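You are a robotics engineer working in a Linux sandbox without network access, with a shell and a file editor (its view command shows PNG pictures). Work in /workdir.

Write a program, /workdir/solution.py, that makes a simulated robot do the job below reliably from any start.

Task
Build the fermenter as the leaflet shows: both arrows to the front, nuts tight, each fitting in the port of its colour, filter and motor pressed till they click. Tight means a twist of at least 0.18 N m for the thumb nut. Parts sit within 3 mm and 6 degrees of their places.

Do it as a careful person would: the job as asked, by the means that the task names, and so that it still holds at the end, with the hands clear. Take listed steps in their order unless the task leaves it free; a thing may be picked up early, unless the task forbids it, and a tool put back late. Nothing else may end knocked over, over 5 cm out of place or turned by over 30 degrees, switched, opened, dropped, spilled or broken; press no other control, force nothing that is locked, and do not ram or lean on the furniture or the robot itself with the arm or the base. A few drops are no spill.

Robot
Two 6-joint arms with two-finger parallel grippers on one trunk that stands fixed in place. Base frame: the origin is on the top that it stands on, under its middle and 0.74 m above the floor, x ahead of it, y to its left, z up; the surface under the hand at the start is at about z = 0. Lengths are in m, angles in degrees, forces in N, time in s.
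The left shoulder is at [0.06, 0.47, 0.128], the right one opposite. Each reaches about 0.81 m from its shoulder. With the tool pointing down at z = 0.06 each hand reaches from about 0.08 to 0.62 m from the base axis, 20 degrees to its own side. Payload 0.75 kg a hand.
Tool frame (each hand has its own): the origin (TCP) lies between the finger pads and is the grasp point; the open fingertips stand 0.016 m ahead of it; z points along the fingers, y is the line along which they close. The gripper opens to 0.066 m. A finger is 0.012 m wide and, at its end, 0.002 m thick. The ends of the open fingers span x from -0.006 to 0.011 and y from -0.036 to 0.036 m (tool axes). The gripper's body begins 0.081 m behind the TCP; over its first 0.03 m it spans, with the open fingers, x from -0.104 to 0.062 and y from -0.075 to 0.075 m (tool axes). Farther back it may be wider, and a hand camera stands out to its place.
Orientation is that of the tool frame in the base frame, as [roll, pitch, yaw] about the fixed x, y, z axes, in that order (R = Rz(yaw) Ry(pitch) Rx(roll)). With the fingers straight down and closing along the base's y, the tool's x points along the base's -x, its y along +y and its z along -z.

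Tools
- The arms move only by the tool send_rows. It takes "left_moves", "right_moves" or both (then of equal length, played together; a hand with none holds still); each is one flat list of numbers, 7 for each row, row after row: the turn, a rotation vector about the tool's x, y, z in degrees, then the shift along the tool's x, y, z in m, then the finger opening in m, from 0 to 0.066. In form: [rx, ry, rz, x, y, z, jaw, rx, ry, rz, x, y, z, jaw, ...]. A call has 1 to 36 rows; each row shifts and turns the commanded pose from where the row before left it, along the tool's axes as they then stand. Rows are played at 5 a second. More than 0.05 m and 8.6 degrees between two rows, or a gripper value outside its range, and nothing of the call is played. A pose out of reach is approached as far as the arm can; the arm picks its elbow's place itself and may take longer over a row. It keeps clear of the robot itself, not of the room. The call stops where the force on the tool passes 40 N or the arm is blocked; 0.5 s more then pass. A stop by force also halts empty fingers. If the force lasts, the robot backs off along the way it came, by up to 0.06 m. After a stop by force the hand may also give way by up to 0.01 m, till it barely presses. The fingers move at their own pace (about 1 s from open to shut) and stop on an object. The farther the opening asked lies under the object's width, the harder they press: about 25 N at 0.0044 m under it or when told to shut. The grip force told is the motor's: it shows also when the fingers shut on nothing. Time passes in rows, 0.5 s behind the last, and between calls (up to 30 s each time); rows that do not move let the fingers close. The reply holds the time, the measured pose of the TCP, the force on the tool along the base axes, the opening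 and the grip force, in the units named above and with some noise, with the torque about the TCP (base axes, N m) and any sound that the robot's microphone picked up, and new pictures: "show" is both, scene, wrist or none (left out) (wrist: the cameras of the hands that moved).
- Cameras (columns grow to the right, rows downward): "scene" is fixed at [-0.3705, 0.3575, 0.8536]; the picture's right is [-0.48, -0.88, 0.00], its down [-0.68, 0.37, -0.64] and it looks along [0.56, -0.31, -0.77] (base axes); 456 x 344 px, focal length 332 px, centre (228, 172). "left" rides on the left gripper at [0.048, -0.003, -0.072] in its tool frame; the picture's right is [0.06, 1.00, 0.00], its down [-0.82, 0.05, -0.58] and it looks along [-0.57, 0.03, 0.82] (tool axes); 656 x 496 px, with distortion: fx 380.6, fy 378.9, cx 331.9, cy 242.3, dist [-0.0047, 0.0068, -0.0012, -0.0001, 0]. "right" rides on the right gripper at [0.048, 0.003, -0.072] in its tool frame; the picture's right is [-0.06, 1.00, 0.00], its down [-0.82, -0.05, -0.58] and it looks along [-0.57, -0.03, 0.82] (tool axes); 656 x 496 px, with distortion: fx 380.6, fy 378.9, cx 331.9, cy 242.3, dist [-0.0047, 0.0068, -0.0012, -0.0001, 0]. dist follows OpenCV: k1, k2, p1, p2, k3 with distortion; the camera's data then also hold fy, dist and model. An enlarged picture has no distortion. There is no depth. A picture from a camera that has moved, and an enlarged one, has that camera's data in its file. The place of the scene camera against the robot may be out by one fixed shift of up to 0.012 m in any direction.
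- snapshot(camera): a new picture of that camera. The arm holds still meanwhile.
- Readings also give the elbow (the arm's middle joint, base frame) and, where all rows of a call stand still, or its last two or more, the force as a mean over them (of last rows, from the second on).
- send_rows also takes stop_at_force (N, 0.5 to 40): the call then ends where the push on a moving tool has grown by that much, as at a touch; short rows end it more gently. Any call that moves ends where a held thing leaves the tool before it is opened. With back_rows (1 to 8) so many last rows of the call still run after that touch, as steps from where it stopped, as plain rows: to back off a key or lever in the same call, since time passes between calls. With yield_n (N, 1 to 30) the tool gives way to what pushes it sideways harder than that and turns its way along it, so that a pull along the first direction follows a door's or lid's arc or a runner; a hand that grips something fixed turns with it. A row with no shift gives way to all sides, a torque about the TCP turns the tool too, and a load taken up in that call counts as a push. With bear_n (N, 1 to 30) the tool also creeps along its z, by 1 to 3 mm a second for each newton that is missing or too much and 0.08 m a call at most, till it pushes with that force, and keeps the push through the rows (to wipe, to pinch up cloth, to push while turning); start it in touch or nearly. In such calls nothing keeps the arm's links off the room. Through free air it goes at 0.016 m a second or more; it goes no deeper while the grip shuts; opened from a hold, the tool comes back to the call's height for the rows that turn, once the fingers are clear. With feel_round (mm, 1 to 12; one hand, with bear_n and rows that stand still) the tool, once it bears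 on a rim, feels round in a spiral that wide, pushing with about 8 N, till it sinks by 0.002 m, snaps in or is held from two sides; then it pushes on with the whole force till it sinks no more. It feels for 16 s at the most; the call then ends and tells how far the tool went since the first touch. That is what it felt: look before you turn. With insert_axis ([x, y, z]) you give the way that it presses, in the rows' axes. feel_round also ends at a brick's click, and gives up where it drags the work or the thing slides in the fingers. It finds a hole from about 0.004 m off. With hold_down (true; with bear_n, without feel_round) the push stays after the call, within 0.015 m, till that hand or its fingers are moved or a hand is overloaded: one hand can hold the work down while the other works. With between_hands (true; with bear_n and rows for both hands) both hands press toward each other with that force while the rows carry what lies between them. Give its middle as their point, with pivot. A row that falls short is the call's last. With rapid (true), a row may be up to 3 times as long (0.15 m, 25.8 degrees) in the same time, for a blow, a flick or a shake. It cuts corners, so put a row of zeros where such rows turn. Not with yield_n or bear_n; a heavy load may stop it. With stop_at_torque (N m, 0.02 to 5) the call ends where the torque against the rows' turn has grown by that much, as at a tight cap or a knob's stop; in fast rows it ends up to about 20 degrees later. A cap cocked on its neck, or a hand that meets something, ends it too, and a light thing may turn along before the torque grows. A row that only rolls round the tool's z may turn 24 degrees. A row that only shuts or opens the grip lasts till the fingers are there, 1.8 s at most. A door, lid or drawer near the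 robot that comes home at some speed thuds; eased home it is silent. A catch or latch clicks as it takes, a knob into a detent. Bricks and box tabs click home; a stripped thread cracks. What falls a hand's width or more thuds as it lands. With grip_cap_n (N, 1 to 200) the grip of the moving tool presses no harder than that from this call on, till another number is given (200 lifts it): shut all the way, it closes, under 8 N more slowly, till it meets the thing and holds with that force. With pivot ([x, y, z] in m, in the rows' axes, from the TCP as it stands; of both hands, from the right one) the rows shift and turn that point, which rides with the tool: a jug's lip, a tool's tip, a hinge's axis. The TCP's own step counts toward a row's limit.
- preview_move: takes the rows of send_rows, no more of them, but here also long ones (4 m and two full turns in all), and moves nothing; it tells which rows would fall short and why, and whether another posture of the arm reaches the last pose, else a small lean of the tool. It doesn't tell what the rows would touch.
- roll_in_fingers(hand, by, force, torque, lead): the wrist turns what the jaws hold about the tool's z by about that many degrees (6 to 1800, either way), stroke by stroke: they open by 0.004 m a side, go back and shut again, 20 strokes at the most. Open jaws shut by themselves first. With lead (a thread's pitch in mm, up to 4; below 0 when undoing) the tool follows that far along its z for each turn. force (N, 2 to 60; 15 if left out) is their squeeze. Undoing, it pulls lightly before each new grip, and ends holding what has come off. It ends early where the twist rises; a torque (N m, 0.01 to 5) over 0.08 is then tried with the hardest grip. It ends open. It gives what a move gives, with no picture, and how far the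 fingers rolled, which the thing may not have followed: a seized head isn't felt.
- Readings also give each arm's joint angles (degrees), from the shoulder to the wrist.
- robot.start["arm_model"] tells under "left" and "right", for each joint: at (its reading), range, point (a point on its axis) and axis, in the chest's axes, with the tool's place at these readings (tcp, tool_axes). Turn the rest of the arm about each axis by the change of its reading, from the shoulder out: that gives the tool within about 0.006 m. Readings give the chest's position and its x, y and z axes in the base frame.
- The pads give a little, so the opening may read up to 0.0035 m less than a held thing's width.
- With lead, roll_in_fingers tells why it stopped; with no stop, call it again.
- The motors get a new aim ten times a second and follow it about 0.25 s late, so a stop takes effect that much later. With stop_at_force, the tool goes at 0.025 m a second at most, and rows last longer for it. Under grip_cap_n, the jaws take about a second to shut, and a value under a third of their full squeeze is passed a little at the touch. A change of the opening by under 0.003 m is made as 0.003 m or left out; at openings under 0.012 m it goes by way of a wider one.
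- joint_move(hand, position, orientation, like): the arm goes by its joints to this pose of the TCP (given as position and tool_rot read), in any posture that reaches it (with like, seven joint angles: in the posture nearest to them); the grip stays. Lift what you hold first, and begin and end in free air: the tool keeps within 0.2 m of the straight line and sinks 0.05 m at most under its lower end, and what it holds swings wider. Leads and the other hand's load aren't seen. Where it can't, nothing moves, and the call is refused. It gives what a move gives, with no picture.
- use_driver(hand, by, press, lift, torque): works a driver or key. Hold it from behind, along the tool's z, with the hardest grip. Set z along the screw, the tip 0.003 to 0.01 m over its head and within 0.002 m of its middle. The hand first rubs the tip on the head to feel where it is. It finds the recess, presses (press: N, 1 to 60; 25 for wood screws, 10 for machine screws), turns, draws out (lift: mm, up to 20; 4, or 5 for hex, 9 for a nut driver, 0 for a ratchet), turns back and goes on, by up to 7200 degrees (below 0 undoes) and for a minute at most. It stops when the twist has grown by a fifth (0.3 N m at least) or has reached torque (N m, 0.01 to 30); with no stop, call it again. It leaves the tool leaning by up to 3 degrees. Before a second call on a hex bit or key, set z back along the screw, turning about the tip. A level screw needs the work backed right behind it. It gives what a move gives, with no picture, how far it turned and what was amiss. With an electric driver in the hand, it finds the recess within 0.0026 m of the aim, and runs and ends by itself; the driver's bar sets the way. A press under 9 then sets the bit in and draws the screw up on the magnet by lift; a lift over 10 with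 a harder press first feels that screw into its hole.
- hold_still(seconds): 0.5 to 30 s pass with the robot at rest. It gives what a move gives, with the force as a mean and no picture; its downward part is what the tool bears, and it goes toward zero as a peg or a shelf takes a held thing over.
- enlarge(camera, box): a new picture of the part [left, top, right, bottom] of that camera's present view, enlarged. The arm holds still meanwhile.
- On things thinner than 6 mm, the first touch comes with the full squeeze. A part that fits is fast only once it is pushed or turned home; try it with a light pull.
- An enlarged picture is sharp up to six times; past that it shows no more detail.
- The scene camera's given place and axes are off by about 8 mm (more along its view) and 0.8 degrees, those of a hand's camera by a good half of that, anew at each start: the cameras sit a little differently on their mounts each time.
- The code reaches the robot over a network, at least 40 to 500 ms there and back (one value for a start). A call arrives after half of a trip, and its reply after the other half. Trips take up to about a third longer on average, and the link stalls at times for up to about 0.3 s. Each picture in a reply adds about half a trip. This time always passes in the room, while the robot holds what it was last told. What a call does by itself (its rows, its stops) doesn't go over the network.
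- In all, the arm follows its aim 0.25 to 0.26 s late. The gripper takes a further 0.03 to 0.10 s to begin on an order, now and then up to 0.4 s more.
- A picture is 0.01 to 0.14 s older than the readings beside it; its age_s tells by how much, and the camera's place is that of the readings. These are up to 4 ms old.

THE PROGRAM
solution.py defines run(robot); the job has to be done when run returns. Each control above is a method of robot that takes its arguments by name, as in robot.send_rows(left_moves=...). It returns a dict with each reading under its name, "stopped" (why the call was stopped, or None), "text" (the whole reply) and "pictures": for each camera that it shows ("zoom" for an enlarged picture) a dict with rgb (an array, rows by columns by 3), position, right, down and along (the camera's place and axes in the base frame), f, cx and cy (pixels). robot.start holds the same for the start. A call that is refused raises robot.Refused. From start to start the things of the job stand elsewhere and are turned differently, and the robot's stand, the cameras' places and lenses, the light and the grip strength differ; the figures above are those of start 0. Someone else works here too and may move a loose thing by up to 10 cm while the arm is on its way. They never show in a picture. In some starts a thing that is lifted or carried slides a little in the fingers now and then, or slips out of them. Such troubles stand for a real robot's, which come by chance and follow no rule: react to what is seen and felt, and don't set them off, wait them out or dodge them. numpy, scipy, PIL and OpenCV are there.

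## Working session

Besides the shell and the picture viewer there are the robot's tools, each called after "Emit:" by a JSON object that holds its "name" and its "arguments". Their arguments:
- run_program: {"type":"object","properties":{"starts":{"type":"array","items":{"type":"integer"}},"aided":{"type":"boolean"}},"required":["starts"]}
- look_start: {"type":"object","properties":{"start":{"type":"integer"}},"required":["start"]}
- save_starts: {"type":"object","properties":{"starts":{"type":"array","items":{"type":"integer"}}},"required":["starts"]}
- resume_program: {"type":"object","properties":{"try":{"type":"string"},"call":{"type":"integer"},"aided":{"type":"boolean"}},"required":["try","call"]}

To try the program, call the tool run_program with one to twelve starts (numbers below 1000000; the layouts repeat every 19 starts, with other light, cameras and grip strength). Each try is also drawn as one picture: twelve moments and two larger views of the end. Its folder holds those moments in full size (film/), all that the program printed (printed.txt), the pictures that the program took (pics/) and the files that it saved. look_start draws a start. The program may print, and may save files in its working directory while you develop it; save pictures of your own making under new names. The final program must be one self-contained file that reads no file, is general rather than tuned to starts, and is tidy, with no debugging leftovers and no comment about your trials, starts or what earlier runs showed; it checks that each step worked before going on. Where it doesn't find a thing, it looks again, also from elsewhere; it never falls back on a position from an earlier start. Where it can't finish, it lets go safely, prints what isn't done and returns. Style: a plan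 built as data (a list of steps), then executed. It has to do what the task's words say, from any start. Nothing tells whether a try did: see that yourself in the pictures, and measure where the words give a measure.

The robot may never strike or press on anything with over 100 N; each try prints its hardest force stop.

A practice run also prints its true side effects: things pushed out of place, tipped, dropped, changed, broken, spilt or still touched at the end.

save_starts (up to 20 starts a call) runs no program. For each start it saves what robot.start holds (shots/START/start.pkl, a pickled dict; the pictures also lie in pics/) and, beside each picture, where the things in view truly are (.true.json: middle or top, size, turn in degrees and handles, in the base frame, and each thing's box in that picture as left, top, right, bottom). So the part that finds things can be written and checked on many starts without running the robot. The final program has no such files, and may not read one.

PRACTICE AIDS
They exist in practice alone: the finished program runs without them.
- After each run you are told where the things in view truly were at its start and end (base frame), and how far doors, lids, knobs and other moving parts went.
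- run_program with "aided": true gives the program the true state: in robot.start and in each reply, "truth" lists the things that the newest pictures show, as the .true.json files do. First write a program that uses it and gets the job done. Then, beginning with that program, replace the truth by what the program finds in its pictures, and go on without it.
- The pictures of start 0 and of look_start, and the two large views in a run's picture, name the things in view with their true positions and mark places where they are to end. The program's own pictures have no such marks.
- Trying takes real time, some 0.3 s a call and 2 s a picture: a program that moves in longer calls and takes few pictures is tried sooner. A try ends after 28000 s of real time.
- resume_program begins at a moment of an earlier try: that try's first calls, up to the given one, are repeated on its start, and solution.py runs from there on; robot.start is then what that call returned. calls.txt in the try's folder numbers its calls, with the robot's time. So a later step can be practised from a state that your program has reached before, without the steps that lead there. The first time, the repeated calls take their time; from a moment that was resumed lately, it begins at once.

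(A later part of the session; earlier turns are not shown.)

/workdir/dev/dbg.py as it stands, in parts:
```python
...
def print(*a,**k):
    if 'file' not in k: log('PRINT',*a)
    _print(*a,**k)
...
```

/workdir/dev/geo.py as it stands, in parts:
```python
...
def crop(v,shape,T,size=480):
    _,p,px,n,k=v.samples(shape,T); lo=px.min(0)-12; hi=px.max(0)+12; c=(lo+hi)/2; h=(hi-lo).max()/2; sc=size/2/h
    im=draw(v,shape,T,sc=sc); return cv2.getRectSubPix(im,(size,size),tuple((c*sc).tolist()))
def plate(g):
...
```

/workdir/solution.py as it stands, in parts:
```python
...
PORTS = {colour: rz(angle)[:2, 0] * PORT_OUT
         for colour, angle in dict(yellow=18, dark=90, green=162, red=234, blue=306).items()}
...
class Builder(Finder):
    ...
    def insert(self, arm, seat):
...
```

View /workdir/runs/072_start234/film.png

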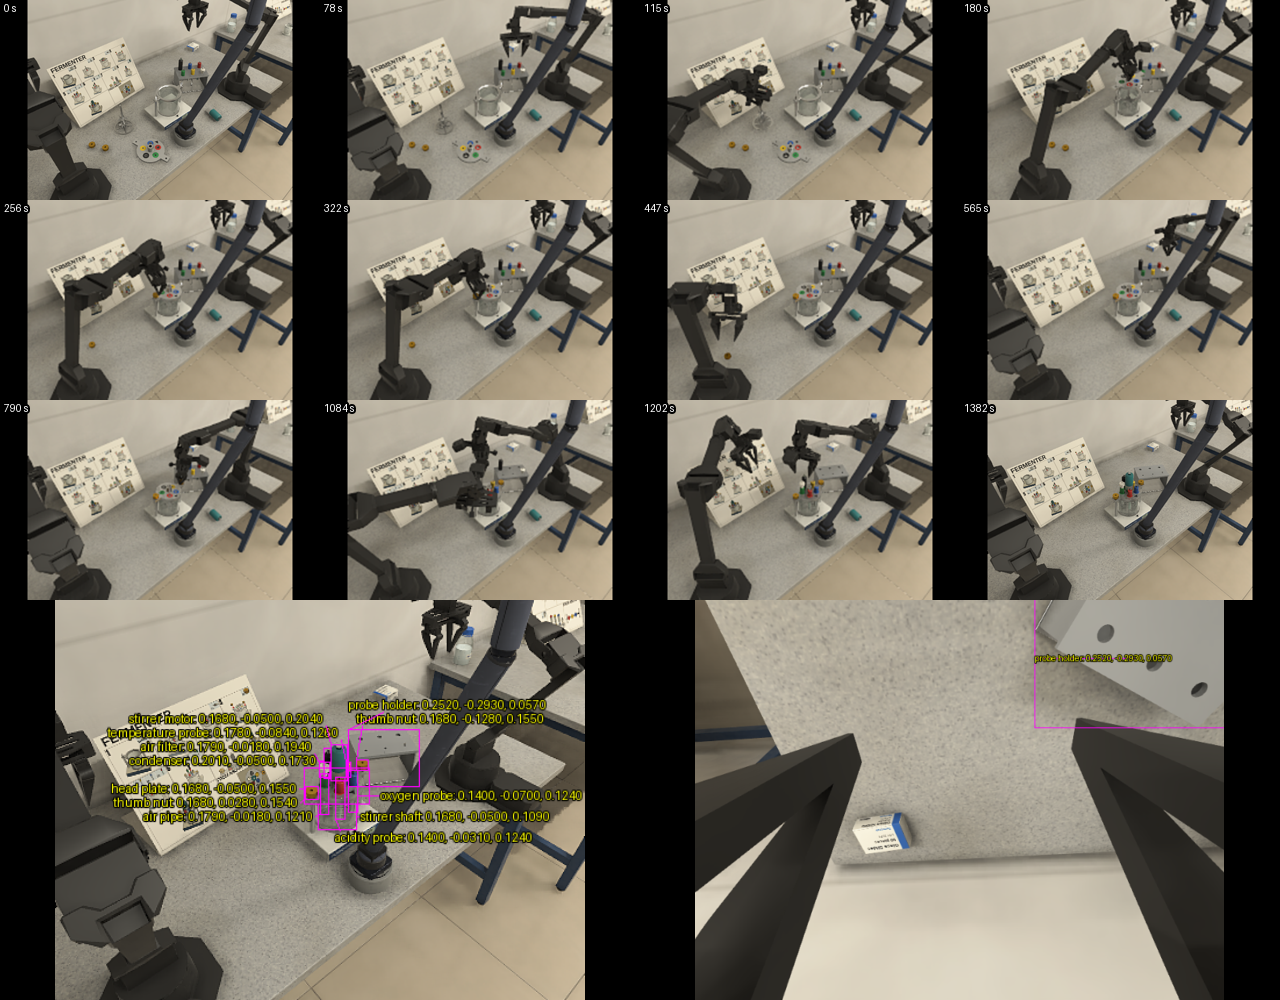

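```bash
cd /workdir && cat > dev/end72.py <<'E'
import sys; sys.path.insert(0,'/workdir')
import numpy as np, solution as S
# plate(x,y,z,yaw) shaft red blue yellow green condenser nut nut filter motor  (mm, from the run's reply)
D={232:"168 -47 155 -89|168 -47 109|140 -28 124|141 -68 124|179 -79 126|178 -14 121|203 -46 173|167 30 154|169 -126 155|178 -14 194|168 -47 204",
233:"168 51 155 -91|168 50 109|140 71 124|141 32 124|178 19 126|178 83 121|202 51 173|168 128 154|168 -28 155|178 83 194|168 51 204",
234:"168 -50 155 -90|168 -50 109|140 -31 124|140 -70 124|178 -84 126|179 -18 121|201 -50 173|168 28 154|168 -128 155|179 -18 194|168 -50 204",
235:"169 -49 155 -90|169 -49 109|141 -30 124|141 -69 124|179 -81 126|179 -16 121|204 -48 173|168 28 154|168 -128 155|179 -16 194|169 -49 204",
236:"168 49 155 -91|167 50 109|141 69 124|139 29 124|177 17 126|178 82 121|201 50 173|168 128 154|168 -28 155|178 82 194|168 49 204",
237:"168 -50 155 -90|167 -50 109|140 -30 124|140 -70 124|178 -82 126|178 -18 121|203 -50 173|168 28 154|168 -128 155|178 -18 194|168 -50 204",
238:"168 50 155 -91|168 50 109|141 69 124|141 30 124|178 16 126|178 82 121|202 49 173|168 128 154|168 -28 155|178 82 194|168 50 204",
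239:"169 -50 155 -90|169 -50 109|141 -30 124|140 -69 124|178 -83 126|179 -19 121|203 -51 173|168 28 154|168 -128 155|179 -19 194|169 -50 204",
240:"167 -49 155 -90|168 -49 109|140 -29 124|139 -69 124|177 -82 126|178 -17 121|201 -48 173|168 28 154|168 -128 155|178 -17 194|167 -49 204",
241:"168 -50 155 -91|167 -50 109|141 -30 124|139 -70 124|178 -82 126|179 -18 121|203 -51 173|168 28 154|168 -128 155|179 -18 194|168 -50 204",
242:"168 -49 155 -91|168 -50 109|140 -29 124|141 -68 124|179 -81 126|179 -17 121|202 -50 173|168 28 154|168 -128 155|179 -17 194|168 -49 204",
243:"167 0 155 -90|168 0 109|139 19 124|140 -21 124|177 -33 126|178 33 121|201 -1 173|168 78 154|168 -78 155|178 33 194|167 0 204"}
print({k:np.round(v*1000,1) for k,v in S.PORTS.items()})
names="shaft red blue yellow green condenser nut nut filter motor".split()
nom=np.array([(0,0,109),(-27.9,19.5,124),(-27.9,-19.5,124),(10.5,-32.3,126),(10.5,32.3,121),(34,0,173),(0,78,154.5),(0,-78,154.5),(10.5,32.3,194),(0,0,204)])
for s,t in D.items():
    r=[np.array(x.split(),float) for x in t.split('|')]; p=r[0]; a=np.radians(p[3]+90)
    R=np.array([[np.cos(a),-np.sin(a),0],[np.sin(a),np.cos(a),0],[0,0,1]])
    e=np.array(r[1:])-(nom@R.T+(p[0],p[1],0)); n=np.linalg.norm(e,axis=1)
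    print(s,'plate yaw off',p[3]+90,'worst',names[n.argmax()],round(n.max(),1),'mm; worst dz',abs(e[:,2]).max())
E
python dev/end72.py; rm -rf __pycache__; sed -n '1640,1943p' solution.py
```

```text
{'yellow': array([32.3, 10.5]), 'dark': array([ 0., 34.]), 'green': array([-32.3,  10.5]), 'red': array([-20. , -27.5]), 'blue': array([ 20. , -27.5])}
232 plate yaw off 1.0 worst nut 1.2 mm; worst dz 0.5
233 plate yaw off -1.0 worst nut 1.8 mm; worst dz 0.5
234 plate yaw off 0.0 worst yellow 1.8 mm; worst dz 0.5
235 plate yaw off 0.0 worst nut 1.5 mm; worst dz 0.5
236 plate yaw off -1.0 worst condenser 1.9 mm; worst dz 0.5
237 plate yaw off 0.0 worst shaft 1.0 mm; worst dz 0.5
238 plate yaw off -1.0 worst blue 1.6 mm; worst dz 0.5
239 plate yaw off 0.0 worst yellow 1.7 mm; worst dz 0.5
240 plate yaw off 0.0 worst nut 1.5 mm; worst dz 0.5
241 plate yaw off -1.0 worst nut 1.5 mm; worst dz 0.5
242 plate yaw off -1.0 worst nut 1.8 mm; worst dz 0.5
243 plate yaw off 0.0 worst blue 1.7 mm; worst dz 0.5
            return height() <= limit

        for mouth in mouths:
            arm.line(shift(z=min(mouth + 0.012, height())) @ T, 0.006)
            arm.settle(shift(z=mouth + 0.005) @ T, tip, 0.0005)
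            if not sinks_under(max(mouth - 0.005, (mouth + proud) / 2), mouth - 0.008):
                return False
            if norm(arm.miss(T, tip)[:2]) > 0.0035:
                return False
        if height() > proud + 0.012:
            arm.line(shift(z=proud + 0.002) @ T, 0.008, free=False)
        sinks_under(proud + 0.0015, proud - 0.002)
        for force in (5, 8, 10, 12, 14):
            arm.press(force, tip)
            if height() < proud + 0.0025:
                return True
        return False

    def insert(self, arm, seat):
        poses = [self.seat_pose(seat, height) @ inv(arm.held) for height in (seat.over(), 0)]
        self.park(self.partner(arm))
        self.travel(arm, poses[0])
        if seat.watched:
            self.post_watcher(arm, arm.part, seat, poses)
        for k in range(10):
            self.measure(arm, seat, from_side=k % 2 or not seat.keyed)
            spiral = shift(*rz(137 * k) @ X * seat.search * np.sqrt(k / 9))
            with suppress(Blocked):
                if self.lower(arm, spiral @ self.seat_pose(seat), seat.mouths, seat.proud) or not seat.host:
                    return
            arm.line(self.seat_pose(seat, seat.over()) @ inv(arm.held), 0.008)
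        raise Trouble(f"the {arm.part.name} does not go into its seat")

    def release(self, arm):
        part = arm.part
        arm.relax()
        arm.part, part.T = None, part.levelled(arm.tool() @ arm.held)
        arm.grip(2 * part.radius + 0.009)
        arm.move((part.top - part.hold + 0.035) * Z, 0.008)
        arm.grip(OPEN)

    def put(self, arm, seats):
        """Leaves the part in that one of some seats, and turned that way, which suits the arm best."""
        part, choices, hand = arm.part, [], hand_balls(2 * arm.part.radius + 0.008)
        for seat in seats:
            helds = np.array([arm.held @ pose(rz(spin)) for spin in ([0] if seat.keyed else SPINS)])
            cost = sum(self.strain(arm, self.seat_pose(seat, height) @ inv(helds), hand, [part], least=-0.002)
                       for height in (seat.proud, seat.over()))
            cost += 20 * (self.seat_pose(seat) @ inv(helds))[:, 2, 1] ** 2
            choices.append((cost.min(), seat, helds[np.argmin(cost)]))
        cost, seat, arm.held = min(choices, key=lambda choice: choice[0])
        if np.isinf(cost):
            raise Trouble(f"the {arm.side} arm cannot put the {part.name} down")
        arm.heard = ""
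        self.insert(arm, seat)
        self.release(arm)
        if seat.host:
            self.confirm(arm, part, seat, seat.proud)

    def seat_views(self, arm, part, seat):
        """Pictures of a seat: from the side, from where the hand is, then from elsewhere."""
        if seat.watched:
            yield self.side_view(arm, seat, part.top)
        used = []
        while len(used) < 3:
            if used:
                self.park(self.partner(arm))
                self.travel(arm, self.viewpoint(arm, self.seat_pose(seat, part.hold)[:3, 3], 0.2, used))
            used.append(arm.tool())
            view = self.look(arm)
            self.check(view, self.things[seat.host], 0.001)
            yield view

    def confirm(self, arm, part, seat, height):
        """Sees that a part stands in its seat, and no more than so high over it."""
        for view in self.seat_views(arm, part, seat):
            part.T = self.seat_pose(seat, height)
            fit = self.fit(view, part, [part.T], 0.001, 1, 0.003, 1)
            if fit.good(0.55) or fit.good(0.75, 14):
                break
        else:
            part.lost, self.built = True, [other for other in self.built if other is not part]
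            raise Trouble(f"the {part.name} is not in its seat")
        if fit.good(0.7) and (view.place @ fit.T - part.T)[2, 3] > 0.003:
            part.T = part.levelled(view.place @ fit.T)
            raise Trouble(f"the {part.name} stands too high")

    def place(self, part, seat):
        """Brings a part into its seat, unless it is there."""
        if part in self.built:
            return
        for _ in range(5):
            if part.name in NUTS:
                self.inspect(self.by_nearness(part.T[:3, 3])[0], part)
            arm, take, stop = self.best_way(part, seat)
            self.pick(arm, part, take)
            self.put(arm, [stop])
            if stop is seat:
                part.clicked = "snap" in arm.heard
                self.built.append(part)
                return
        raise Trouble(f"the {part.name} gets no nearer to its seat")

    # Making fast

    def upright_poses(self, arm, point, on_tool):
        """Poses with the fingers straight down and on_tool at a point, for each roll of the wrist."""
        T = pose(rz(heading(point - arm.shoulder)) @ ry(180), point)
        return np.array([T @ pose(rz(roll)) @ shift(*-on_tool) for roll in range(-150, 151, 10)])

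    def best_stroke(self, nut, point):
        """The arm, first pose and angle of the longest clear turn of the wrist about a nut."""
        strokes = []
        for arm in self.arms:
            poses = self.upright_poses(arm, point, PAD)
            cost = np.r_[self.strain(arm, poses, hand_balls(0.038), [nut], least=0.003), np.inf]
            for first in np.flatnonzero(np.isfinite(cost)):
                count = np.argmin(np.isfinite(cost[first:]))
                strokes.append((count - 4 * cost[first:first + count].mean(), arm, poses[first], 10 * (count - 1)))
        if not strokes:
            raise Trouble(f"no hand gets at the {nut.name}")
        return max(strokes, key=lambda stroke: stroke[0])[1:]

    def wring(self, arm):
        """Turns on in small steps till the nut is well tight or the fingers slip; gives the greatest twist."""
        start, twists, greatest = arm.tool()[:3, 3], [0, 0], 0
        while len(twists) < 20 and np.mean(twists[-2:]) < WELL_TIGHT:
            arm.roll(3)
            twists.append(-arm.torque @ forward(arm.shoulder, arm.q)[:3, 2])
            greatest = max(greatest, np.mean(twists[-2:]))
            if norm(arm.tool()[:3, 3] - start) > 0.0025 or greatest > max(TIGHT, twists[-1] + 0.09):
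                break
        return greatest

    def tighten(self, nut, seat):
        """Runs a nut down with a light grip, then tightens it with a hard one."""
        self.place(nut, seat)
        arm, T, angle = self.best_stroke(nut, self.seat_pose(seat, nut.hold - 0.001)[:3, 3])
        self.park(self.partner(arm))
        arm.jaw, overview = OPEN, shift(z=0.035) @ T @ pose(rz(angle / 2))
        self.travel(arm, overview)
        self.check(self.look(arm), self.things[seat.host], 0.001)
        T = shift(*(self.seat_pose(seat)[:3, 3] - apply(T, PAD))[:2]) @ T
        arm.roll(-angle / 2)
        arm.jaw, snug, tight, twists = 0.038, False, False, [0]
        for _ in range(10 + int(2500 / angle)):
            grip = T @ shift(-0.0015, 0, 0.001) if snug else T
            arm.line(grip, 0.006)
            arm.settle(grip, PAD, 0.001)
            arm.grip(0, grip_cap_n=200 if snug else 15)
            if arm.width < 1.7 * nut.radius:
                break
            if snug:
                twists.append(self.wring(arm))
                snug = twists[-1] > 0.1 or max(twists) > 0.18
                tight = twists[-1] > WELL_TIGHT or sum(twist > TIGHT for twist in twists) > 2
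            else:
                snug = arm.roll(angle, stop_at_torque=0.09)["stopped"] or norm(arm.miss(T, PAD)) > 0.006
            arm.relax()
            arm.grip(0.038, grip_cap_n=200)
            if tight:
                break
            arm.settle(shift(*arm.miss(T, PAD)) @ arm.tool(), PAD, 0.0025)
            arm.roll(arm.model.joints(T)[5] - arm.q[5])
        arm.move(0.04 * Z, 0.008)
        arm.grip(OPEN)
        self.travel(arm, overview)
        self.confirm(arm, nut, seat, 0 if tight else seat.proud)
        if not tight:
            raise Trouble(f"the {nut.name} does not get tight")

    def click(self, part, seat):
        """Presses on a part's top with the fingertips, harder and harder, till it clicks."""
        self.place(part, seat)
        if part.clicked:
            return
        face, width = (FILTER_TOP, 0.014) if part.name == "filter" else (MOTOR_TOP, 0.021)
        point, choices = self.seat_pose(seat, seat.proud + face)[:3, 3], []
        for arm in self.arms:
            poses = self.upright_poses(arm, point, FINGERTIP)
            cost = sum(self.strain(arm, shift(z=z) @ poses, hand_balls(width), [part]) for z in (-0.003, 0.03))
            choices.append((cost.min(), arm, poses[np.argmin(cost)]))
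        _, arm, T = min(choices, key=lambda choice: choice[0])
        self.park(self.partner(arm))
        arm.jaw, arm.heard = width, ""
        self.travel(arm, shift(z=0.03) @ T)
        self.post_watcher(arm, part, seat, [T])
        arm.settle(shift(z=0.016) @ T, FINGERTIP)
        arm.line(T, 0.005, free=False)
        for force in range(6, 39, 4):
            if arm.press(force, FINGERTIP)["stopped"] or "snap" in arm.heard:
                break
        arm.press(0, FINGERTIP)
        arm.move(0.045 * Z, 0.008)
        arm.grip(OPEN)
        part.clicked = "snap" in arm.heard
        self.confirm(arm, part, seat, 0 if part.clicked else seat.proud)
        if not part.clicked:
            raise Trouble(f"the {part.name} did not click")

    def free_hands(self):
        """Lays down what the hands hold, and lifts them clear."""
        for arm in self.arms:
            if arm.part:
                self.put(arm, self.rests(arm.part))
            elif arm.tool()[2, 3] < 0.25:
                arm.grip(arm.width + 0.012, grip_cap_n=200)
                with suppress(Trouble):
                    arm.move(0.05 * Z, 0.008)

    def recover(self):
        """Empties the hands and searches for all that is lost."""
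        self.free_hands()
        for thing in self.things.values():
            if thing.lost and thing.T is not None:
                self.find(thing)

    def reconsider(self, part, seat):
        """Doubts where a part and its host were thought to be, and looks for both anew."""
        arm, host = self.by_nearness(part.T[:3, 3])[0], self.things[seat.host]
        self.park(self.partner(arm))
        arm.jaw = OPEN
        self.travel(arm, self.viewpoint(arm, apply(host.T, host.top * Z), 0.24))
        self.check(self.look(arm), host, 0.003)
        if part not in self.built + self.stock:
            self.gone(part)
            self.find(part)

    def stand_back(self):
        self.free_hands()
        for arm in self.arms:
            self.park(arm)

    def let_go(self):
        """Lets down whatever a hand still holds till it touches, leaves it there and stands back."""
        for arm in self.arms:
            before = np.inf
            while arm.part and arm.tool()[2, 3] < before - 0.003:
                before = arm.tool()[2, 3]
                arm.move(-0.008 * Z, free=False)
            if arm.part:
                self.release(arm)
        self.stand_back()


# ------------------------------------------------------------------ the plan

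SEATS = {
    "shaft": Seat("stand", shift(z=VESSEL_FLOOR), (RIM - VESSEL_FLOOR,), watched=True),
    "plate": Seat("stand", shift(z=RIM), (VESSEL_FLOOR + SHAFT_TOP - RIM, STUD_TOP - RIM), keyed=True, watched=True),
    **{nut: Seat("plate", shift(x, 0, PLATE_TOP), (STUD_TOP - RIM - PLATE_TOP,), proud=0.006, search=0.0025)
       for nut, x in zip(NUTS, (-STUD_OUT, STUD_OUT))},
    **{name: Seat("plate", shift(*PORTS[COLOURS[name]], PLATE_TOP), (length,), watched=True)
       for name, (length, _) in RODS.items()},
    "filter": Seat("plate", shift(*PORTS["green"], PLATE_TOP + CAP_TOP), (0.010,), proud=0.002, watched=True),
    "motor": Seat("plate", shift(z=BOSS_TOP - 0.010), (0.048, 0.010), proud=0.002, watched=True),
}

PLAN = [
    ("survey", None),
    ("place", "shaft"),
    ("place", "plate"),
    ("place", "first nut"),
    ("tighten", "first nut"),
    ("place", "second nut"),
    ("tighten", "second nut"),
    ("place", "red"),
    ("place", "blue"),
    ("place", "yellow"),
    ("place", "green"),
    ("place", "condenser"),
    ("place", "filter"),
    ("click", "filter"),
    ("place", "motor"),
    ("click", "motor"),
    ("stand_back", None),
]


def perform(builder, skill, name):
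    """Tries one step of the plan until it has worked, a few times at most."""
    work = (builder.things[name], SEATS[name]) if name else ()
    for attempt in range(9):
        try:
            if attempt:
                builder.recover()
                if work and attempt % 3 == 0:
                    builder.reconsider(*work)
            getattr(builder, skill)(*work)
            return True
        except (Trouble, builder.robot.Refused) as trouble:
            print(f"{skill} {name or ''}: {trouble}")
    return False


def run(robot):
    builder = Builder(robot)
    for index, step in enumerate(PLAN):
        if not perform(builder, *step):
            if not perform(builder, "stand_back", None):
                perform(builder, "let_go", None)
            print("Not done:", ", ".join(f"{skill} {name}" for skill, name in PLAN[index:] if name))
            return
    print("The fermenter is built.")
```

```bash
cd /workdir && grep -n -E "open\(|np\.load|pickle|imread|imwrite|\.save\(|truth|sleep|import " solution.py; grep -n "print(" solution.py; python - <<'E'
from PIL import Image, ImageDraw
import glob
ims=[]
for s in range(232,244):
    f=sorted(glob.glob(f'runs/072_start{s}/film/*.png'))[-1]; im=Image.open(f).convert('RGB'); w,h=im.size
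    c=im.crop((int(w*.28),int(h*.22),int(w*.72),int(h*.78))).resize((380,365),Image.LANCZOS); ImageDraw.Draw(c).text((4,4),str(s),fill='yellow'); ims.append(c)
m=Image.new('RGB',(380*4,365*3))
for i,c in enumerate(ims): m.paste(c,(380*(i%4),365*(i//4)))
m.save('out/ends72.png')
E
```

```text
8:from contextlib import suppress
9:from functools import cache
10:from typing import NamedTuple
12:import cv2
13:import numpy as np
14:from numpy.linalg import inv, norm
15:from scipy.ndimage import map_coordinates, minimum_filter1d
16:from scipy.sparse.csgraph import shortest_path
17:from scipy.spatial.transform import Rotation
1931:            print(f"{skill} {name or ''}: {trouble}")
1941:            print("Not done:", ", ".join(f"{skill} {name}" for skill, name in PLAN[index:] if name))
1943:    print("The fermenter is built.")
```

View /workdir/out/ends72.png

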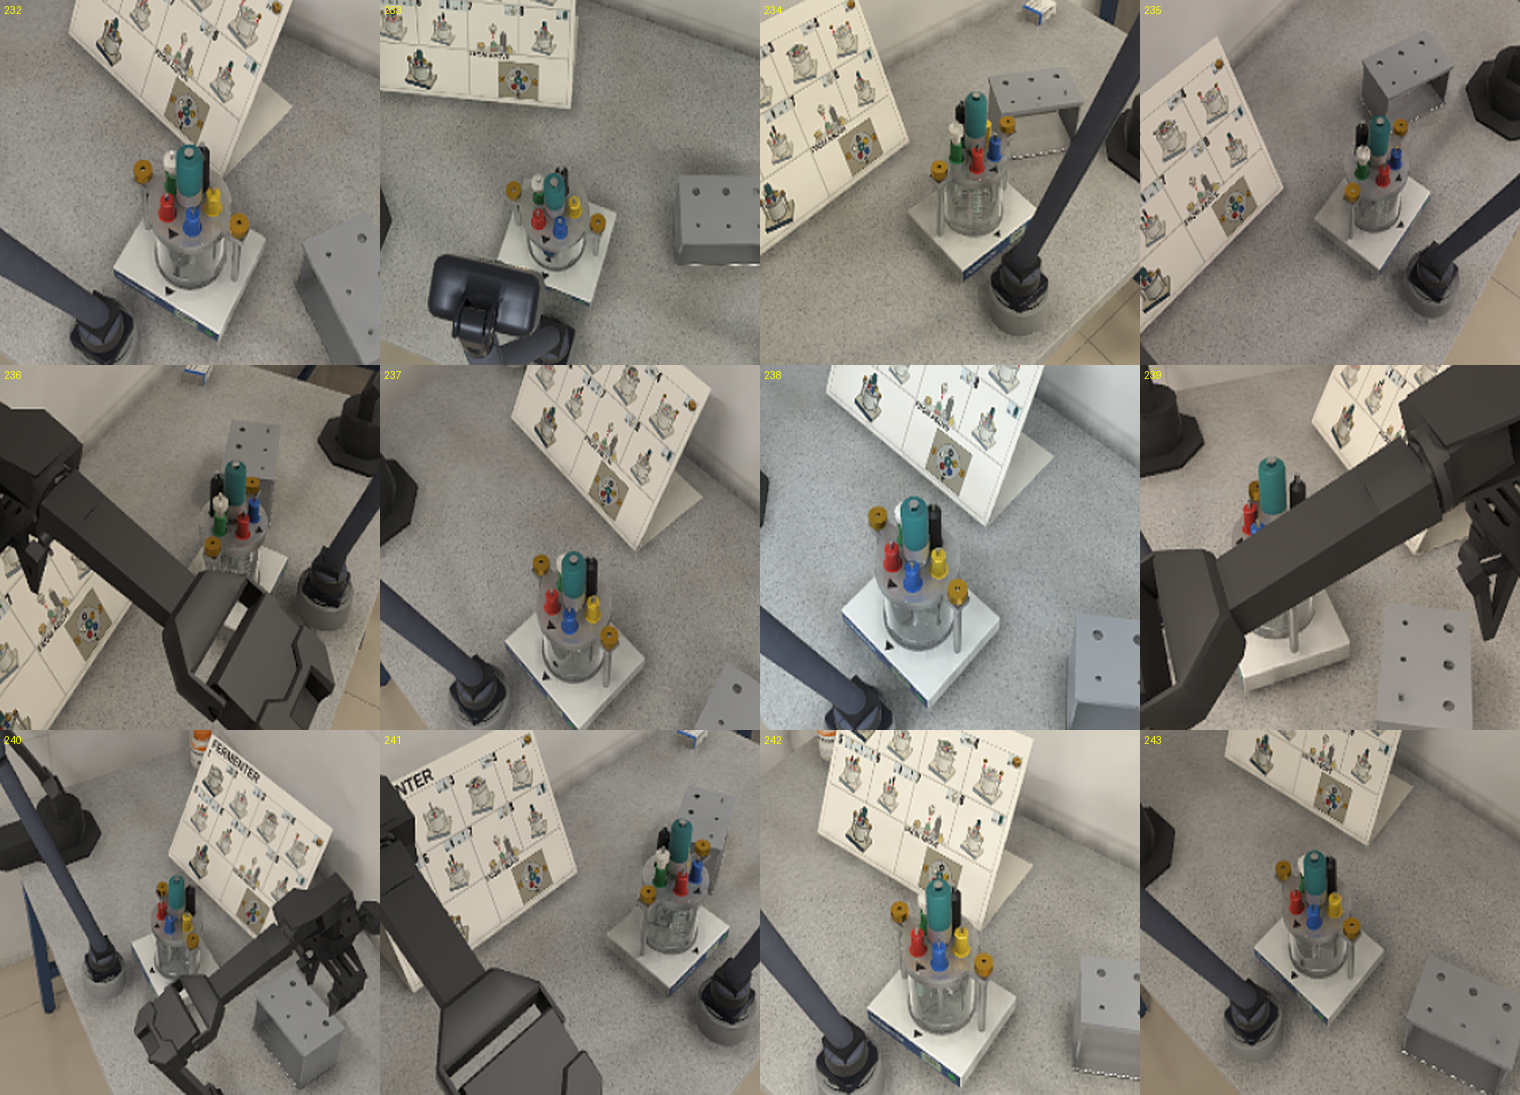

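```bash
cd /workdir && grep -n -E "^(TIGHT|WELL_TIGHT)|WELL_TIGHT =" solution.py; cmp solution.py runs/072_start243/solution.py && echo "identical to the tested file"
```

```text
1470:TIGHT = 0.24  # N m as read at the wrist: 0.18, with room for the friction and the noise in that reading
1471:WELL_TIGHT = 0.36  # what is aimed at, if the fingers hold that long
identical to the tested file
```

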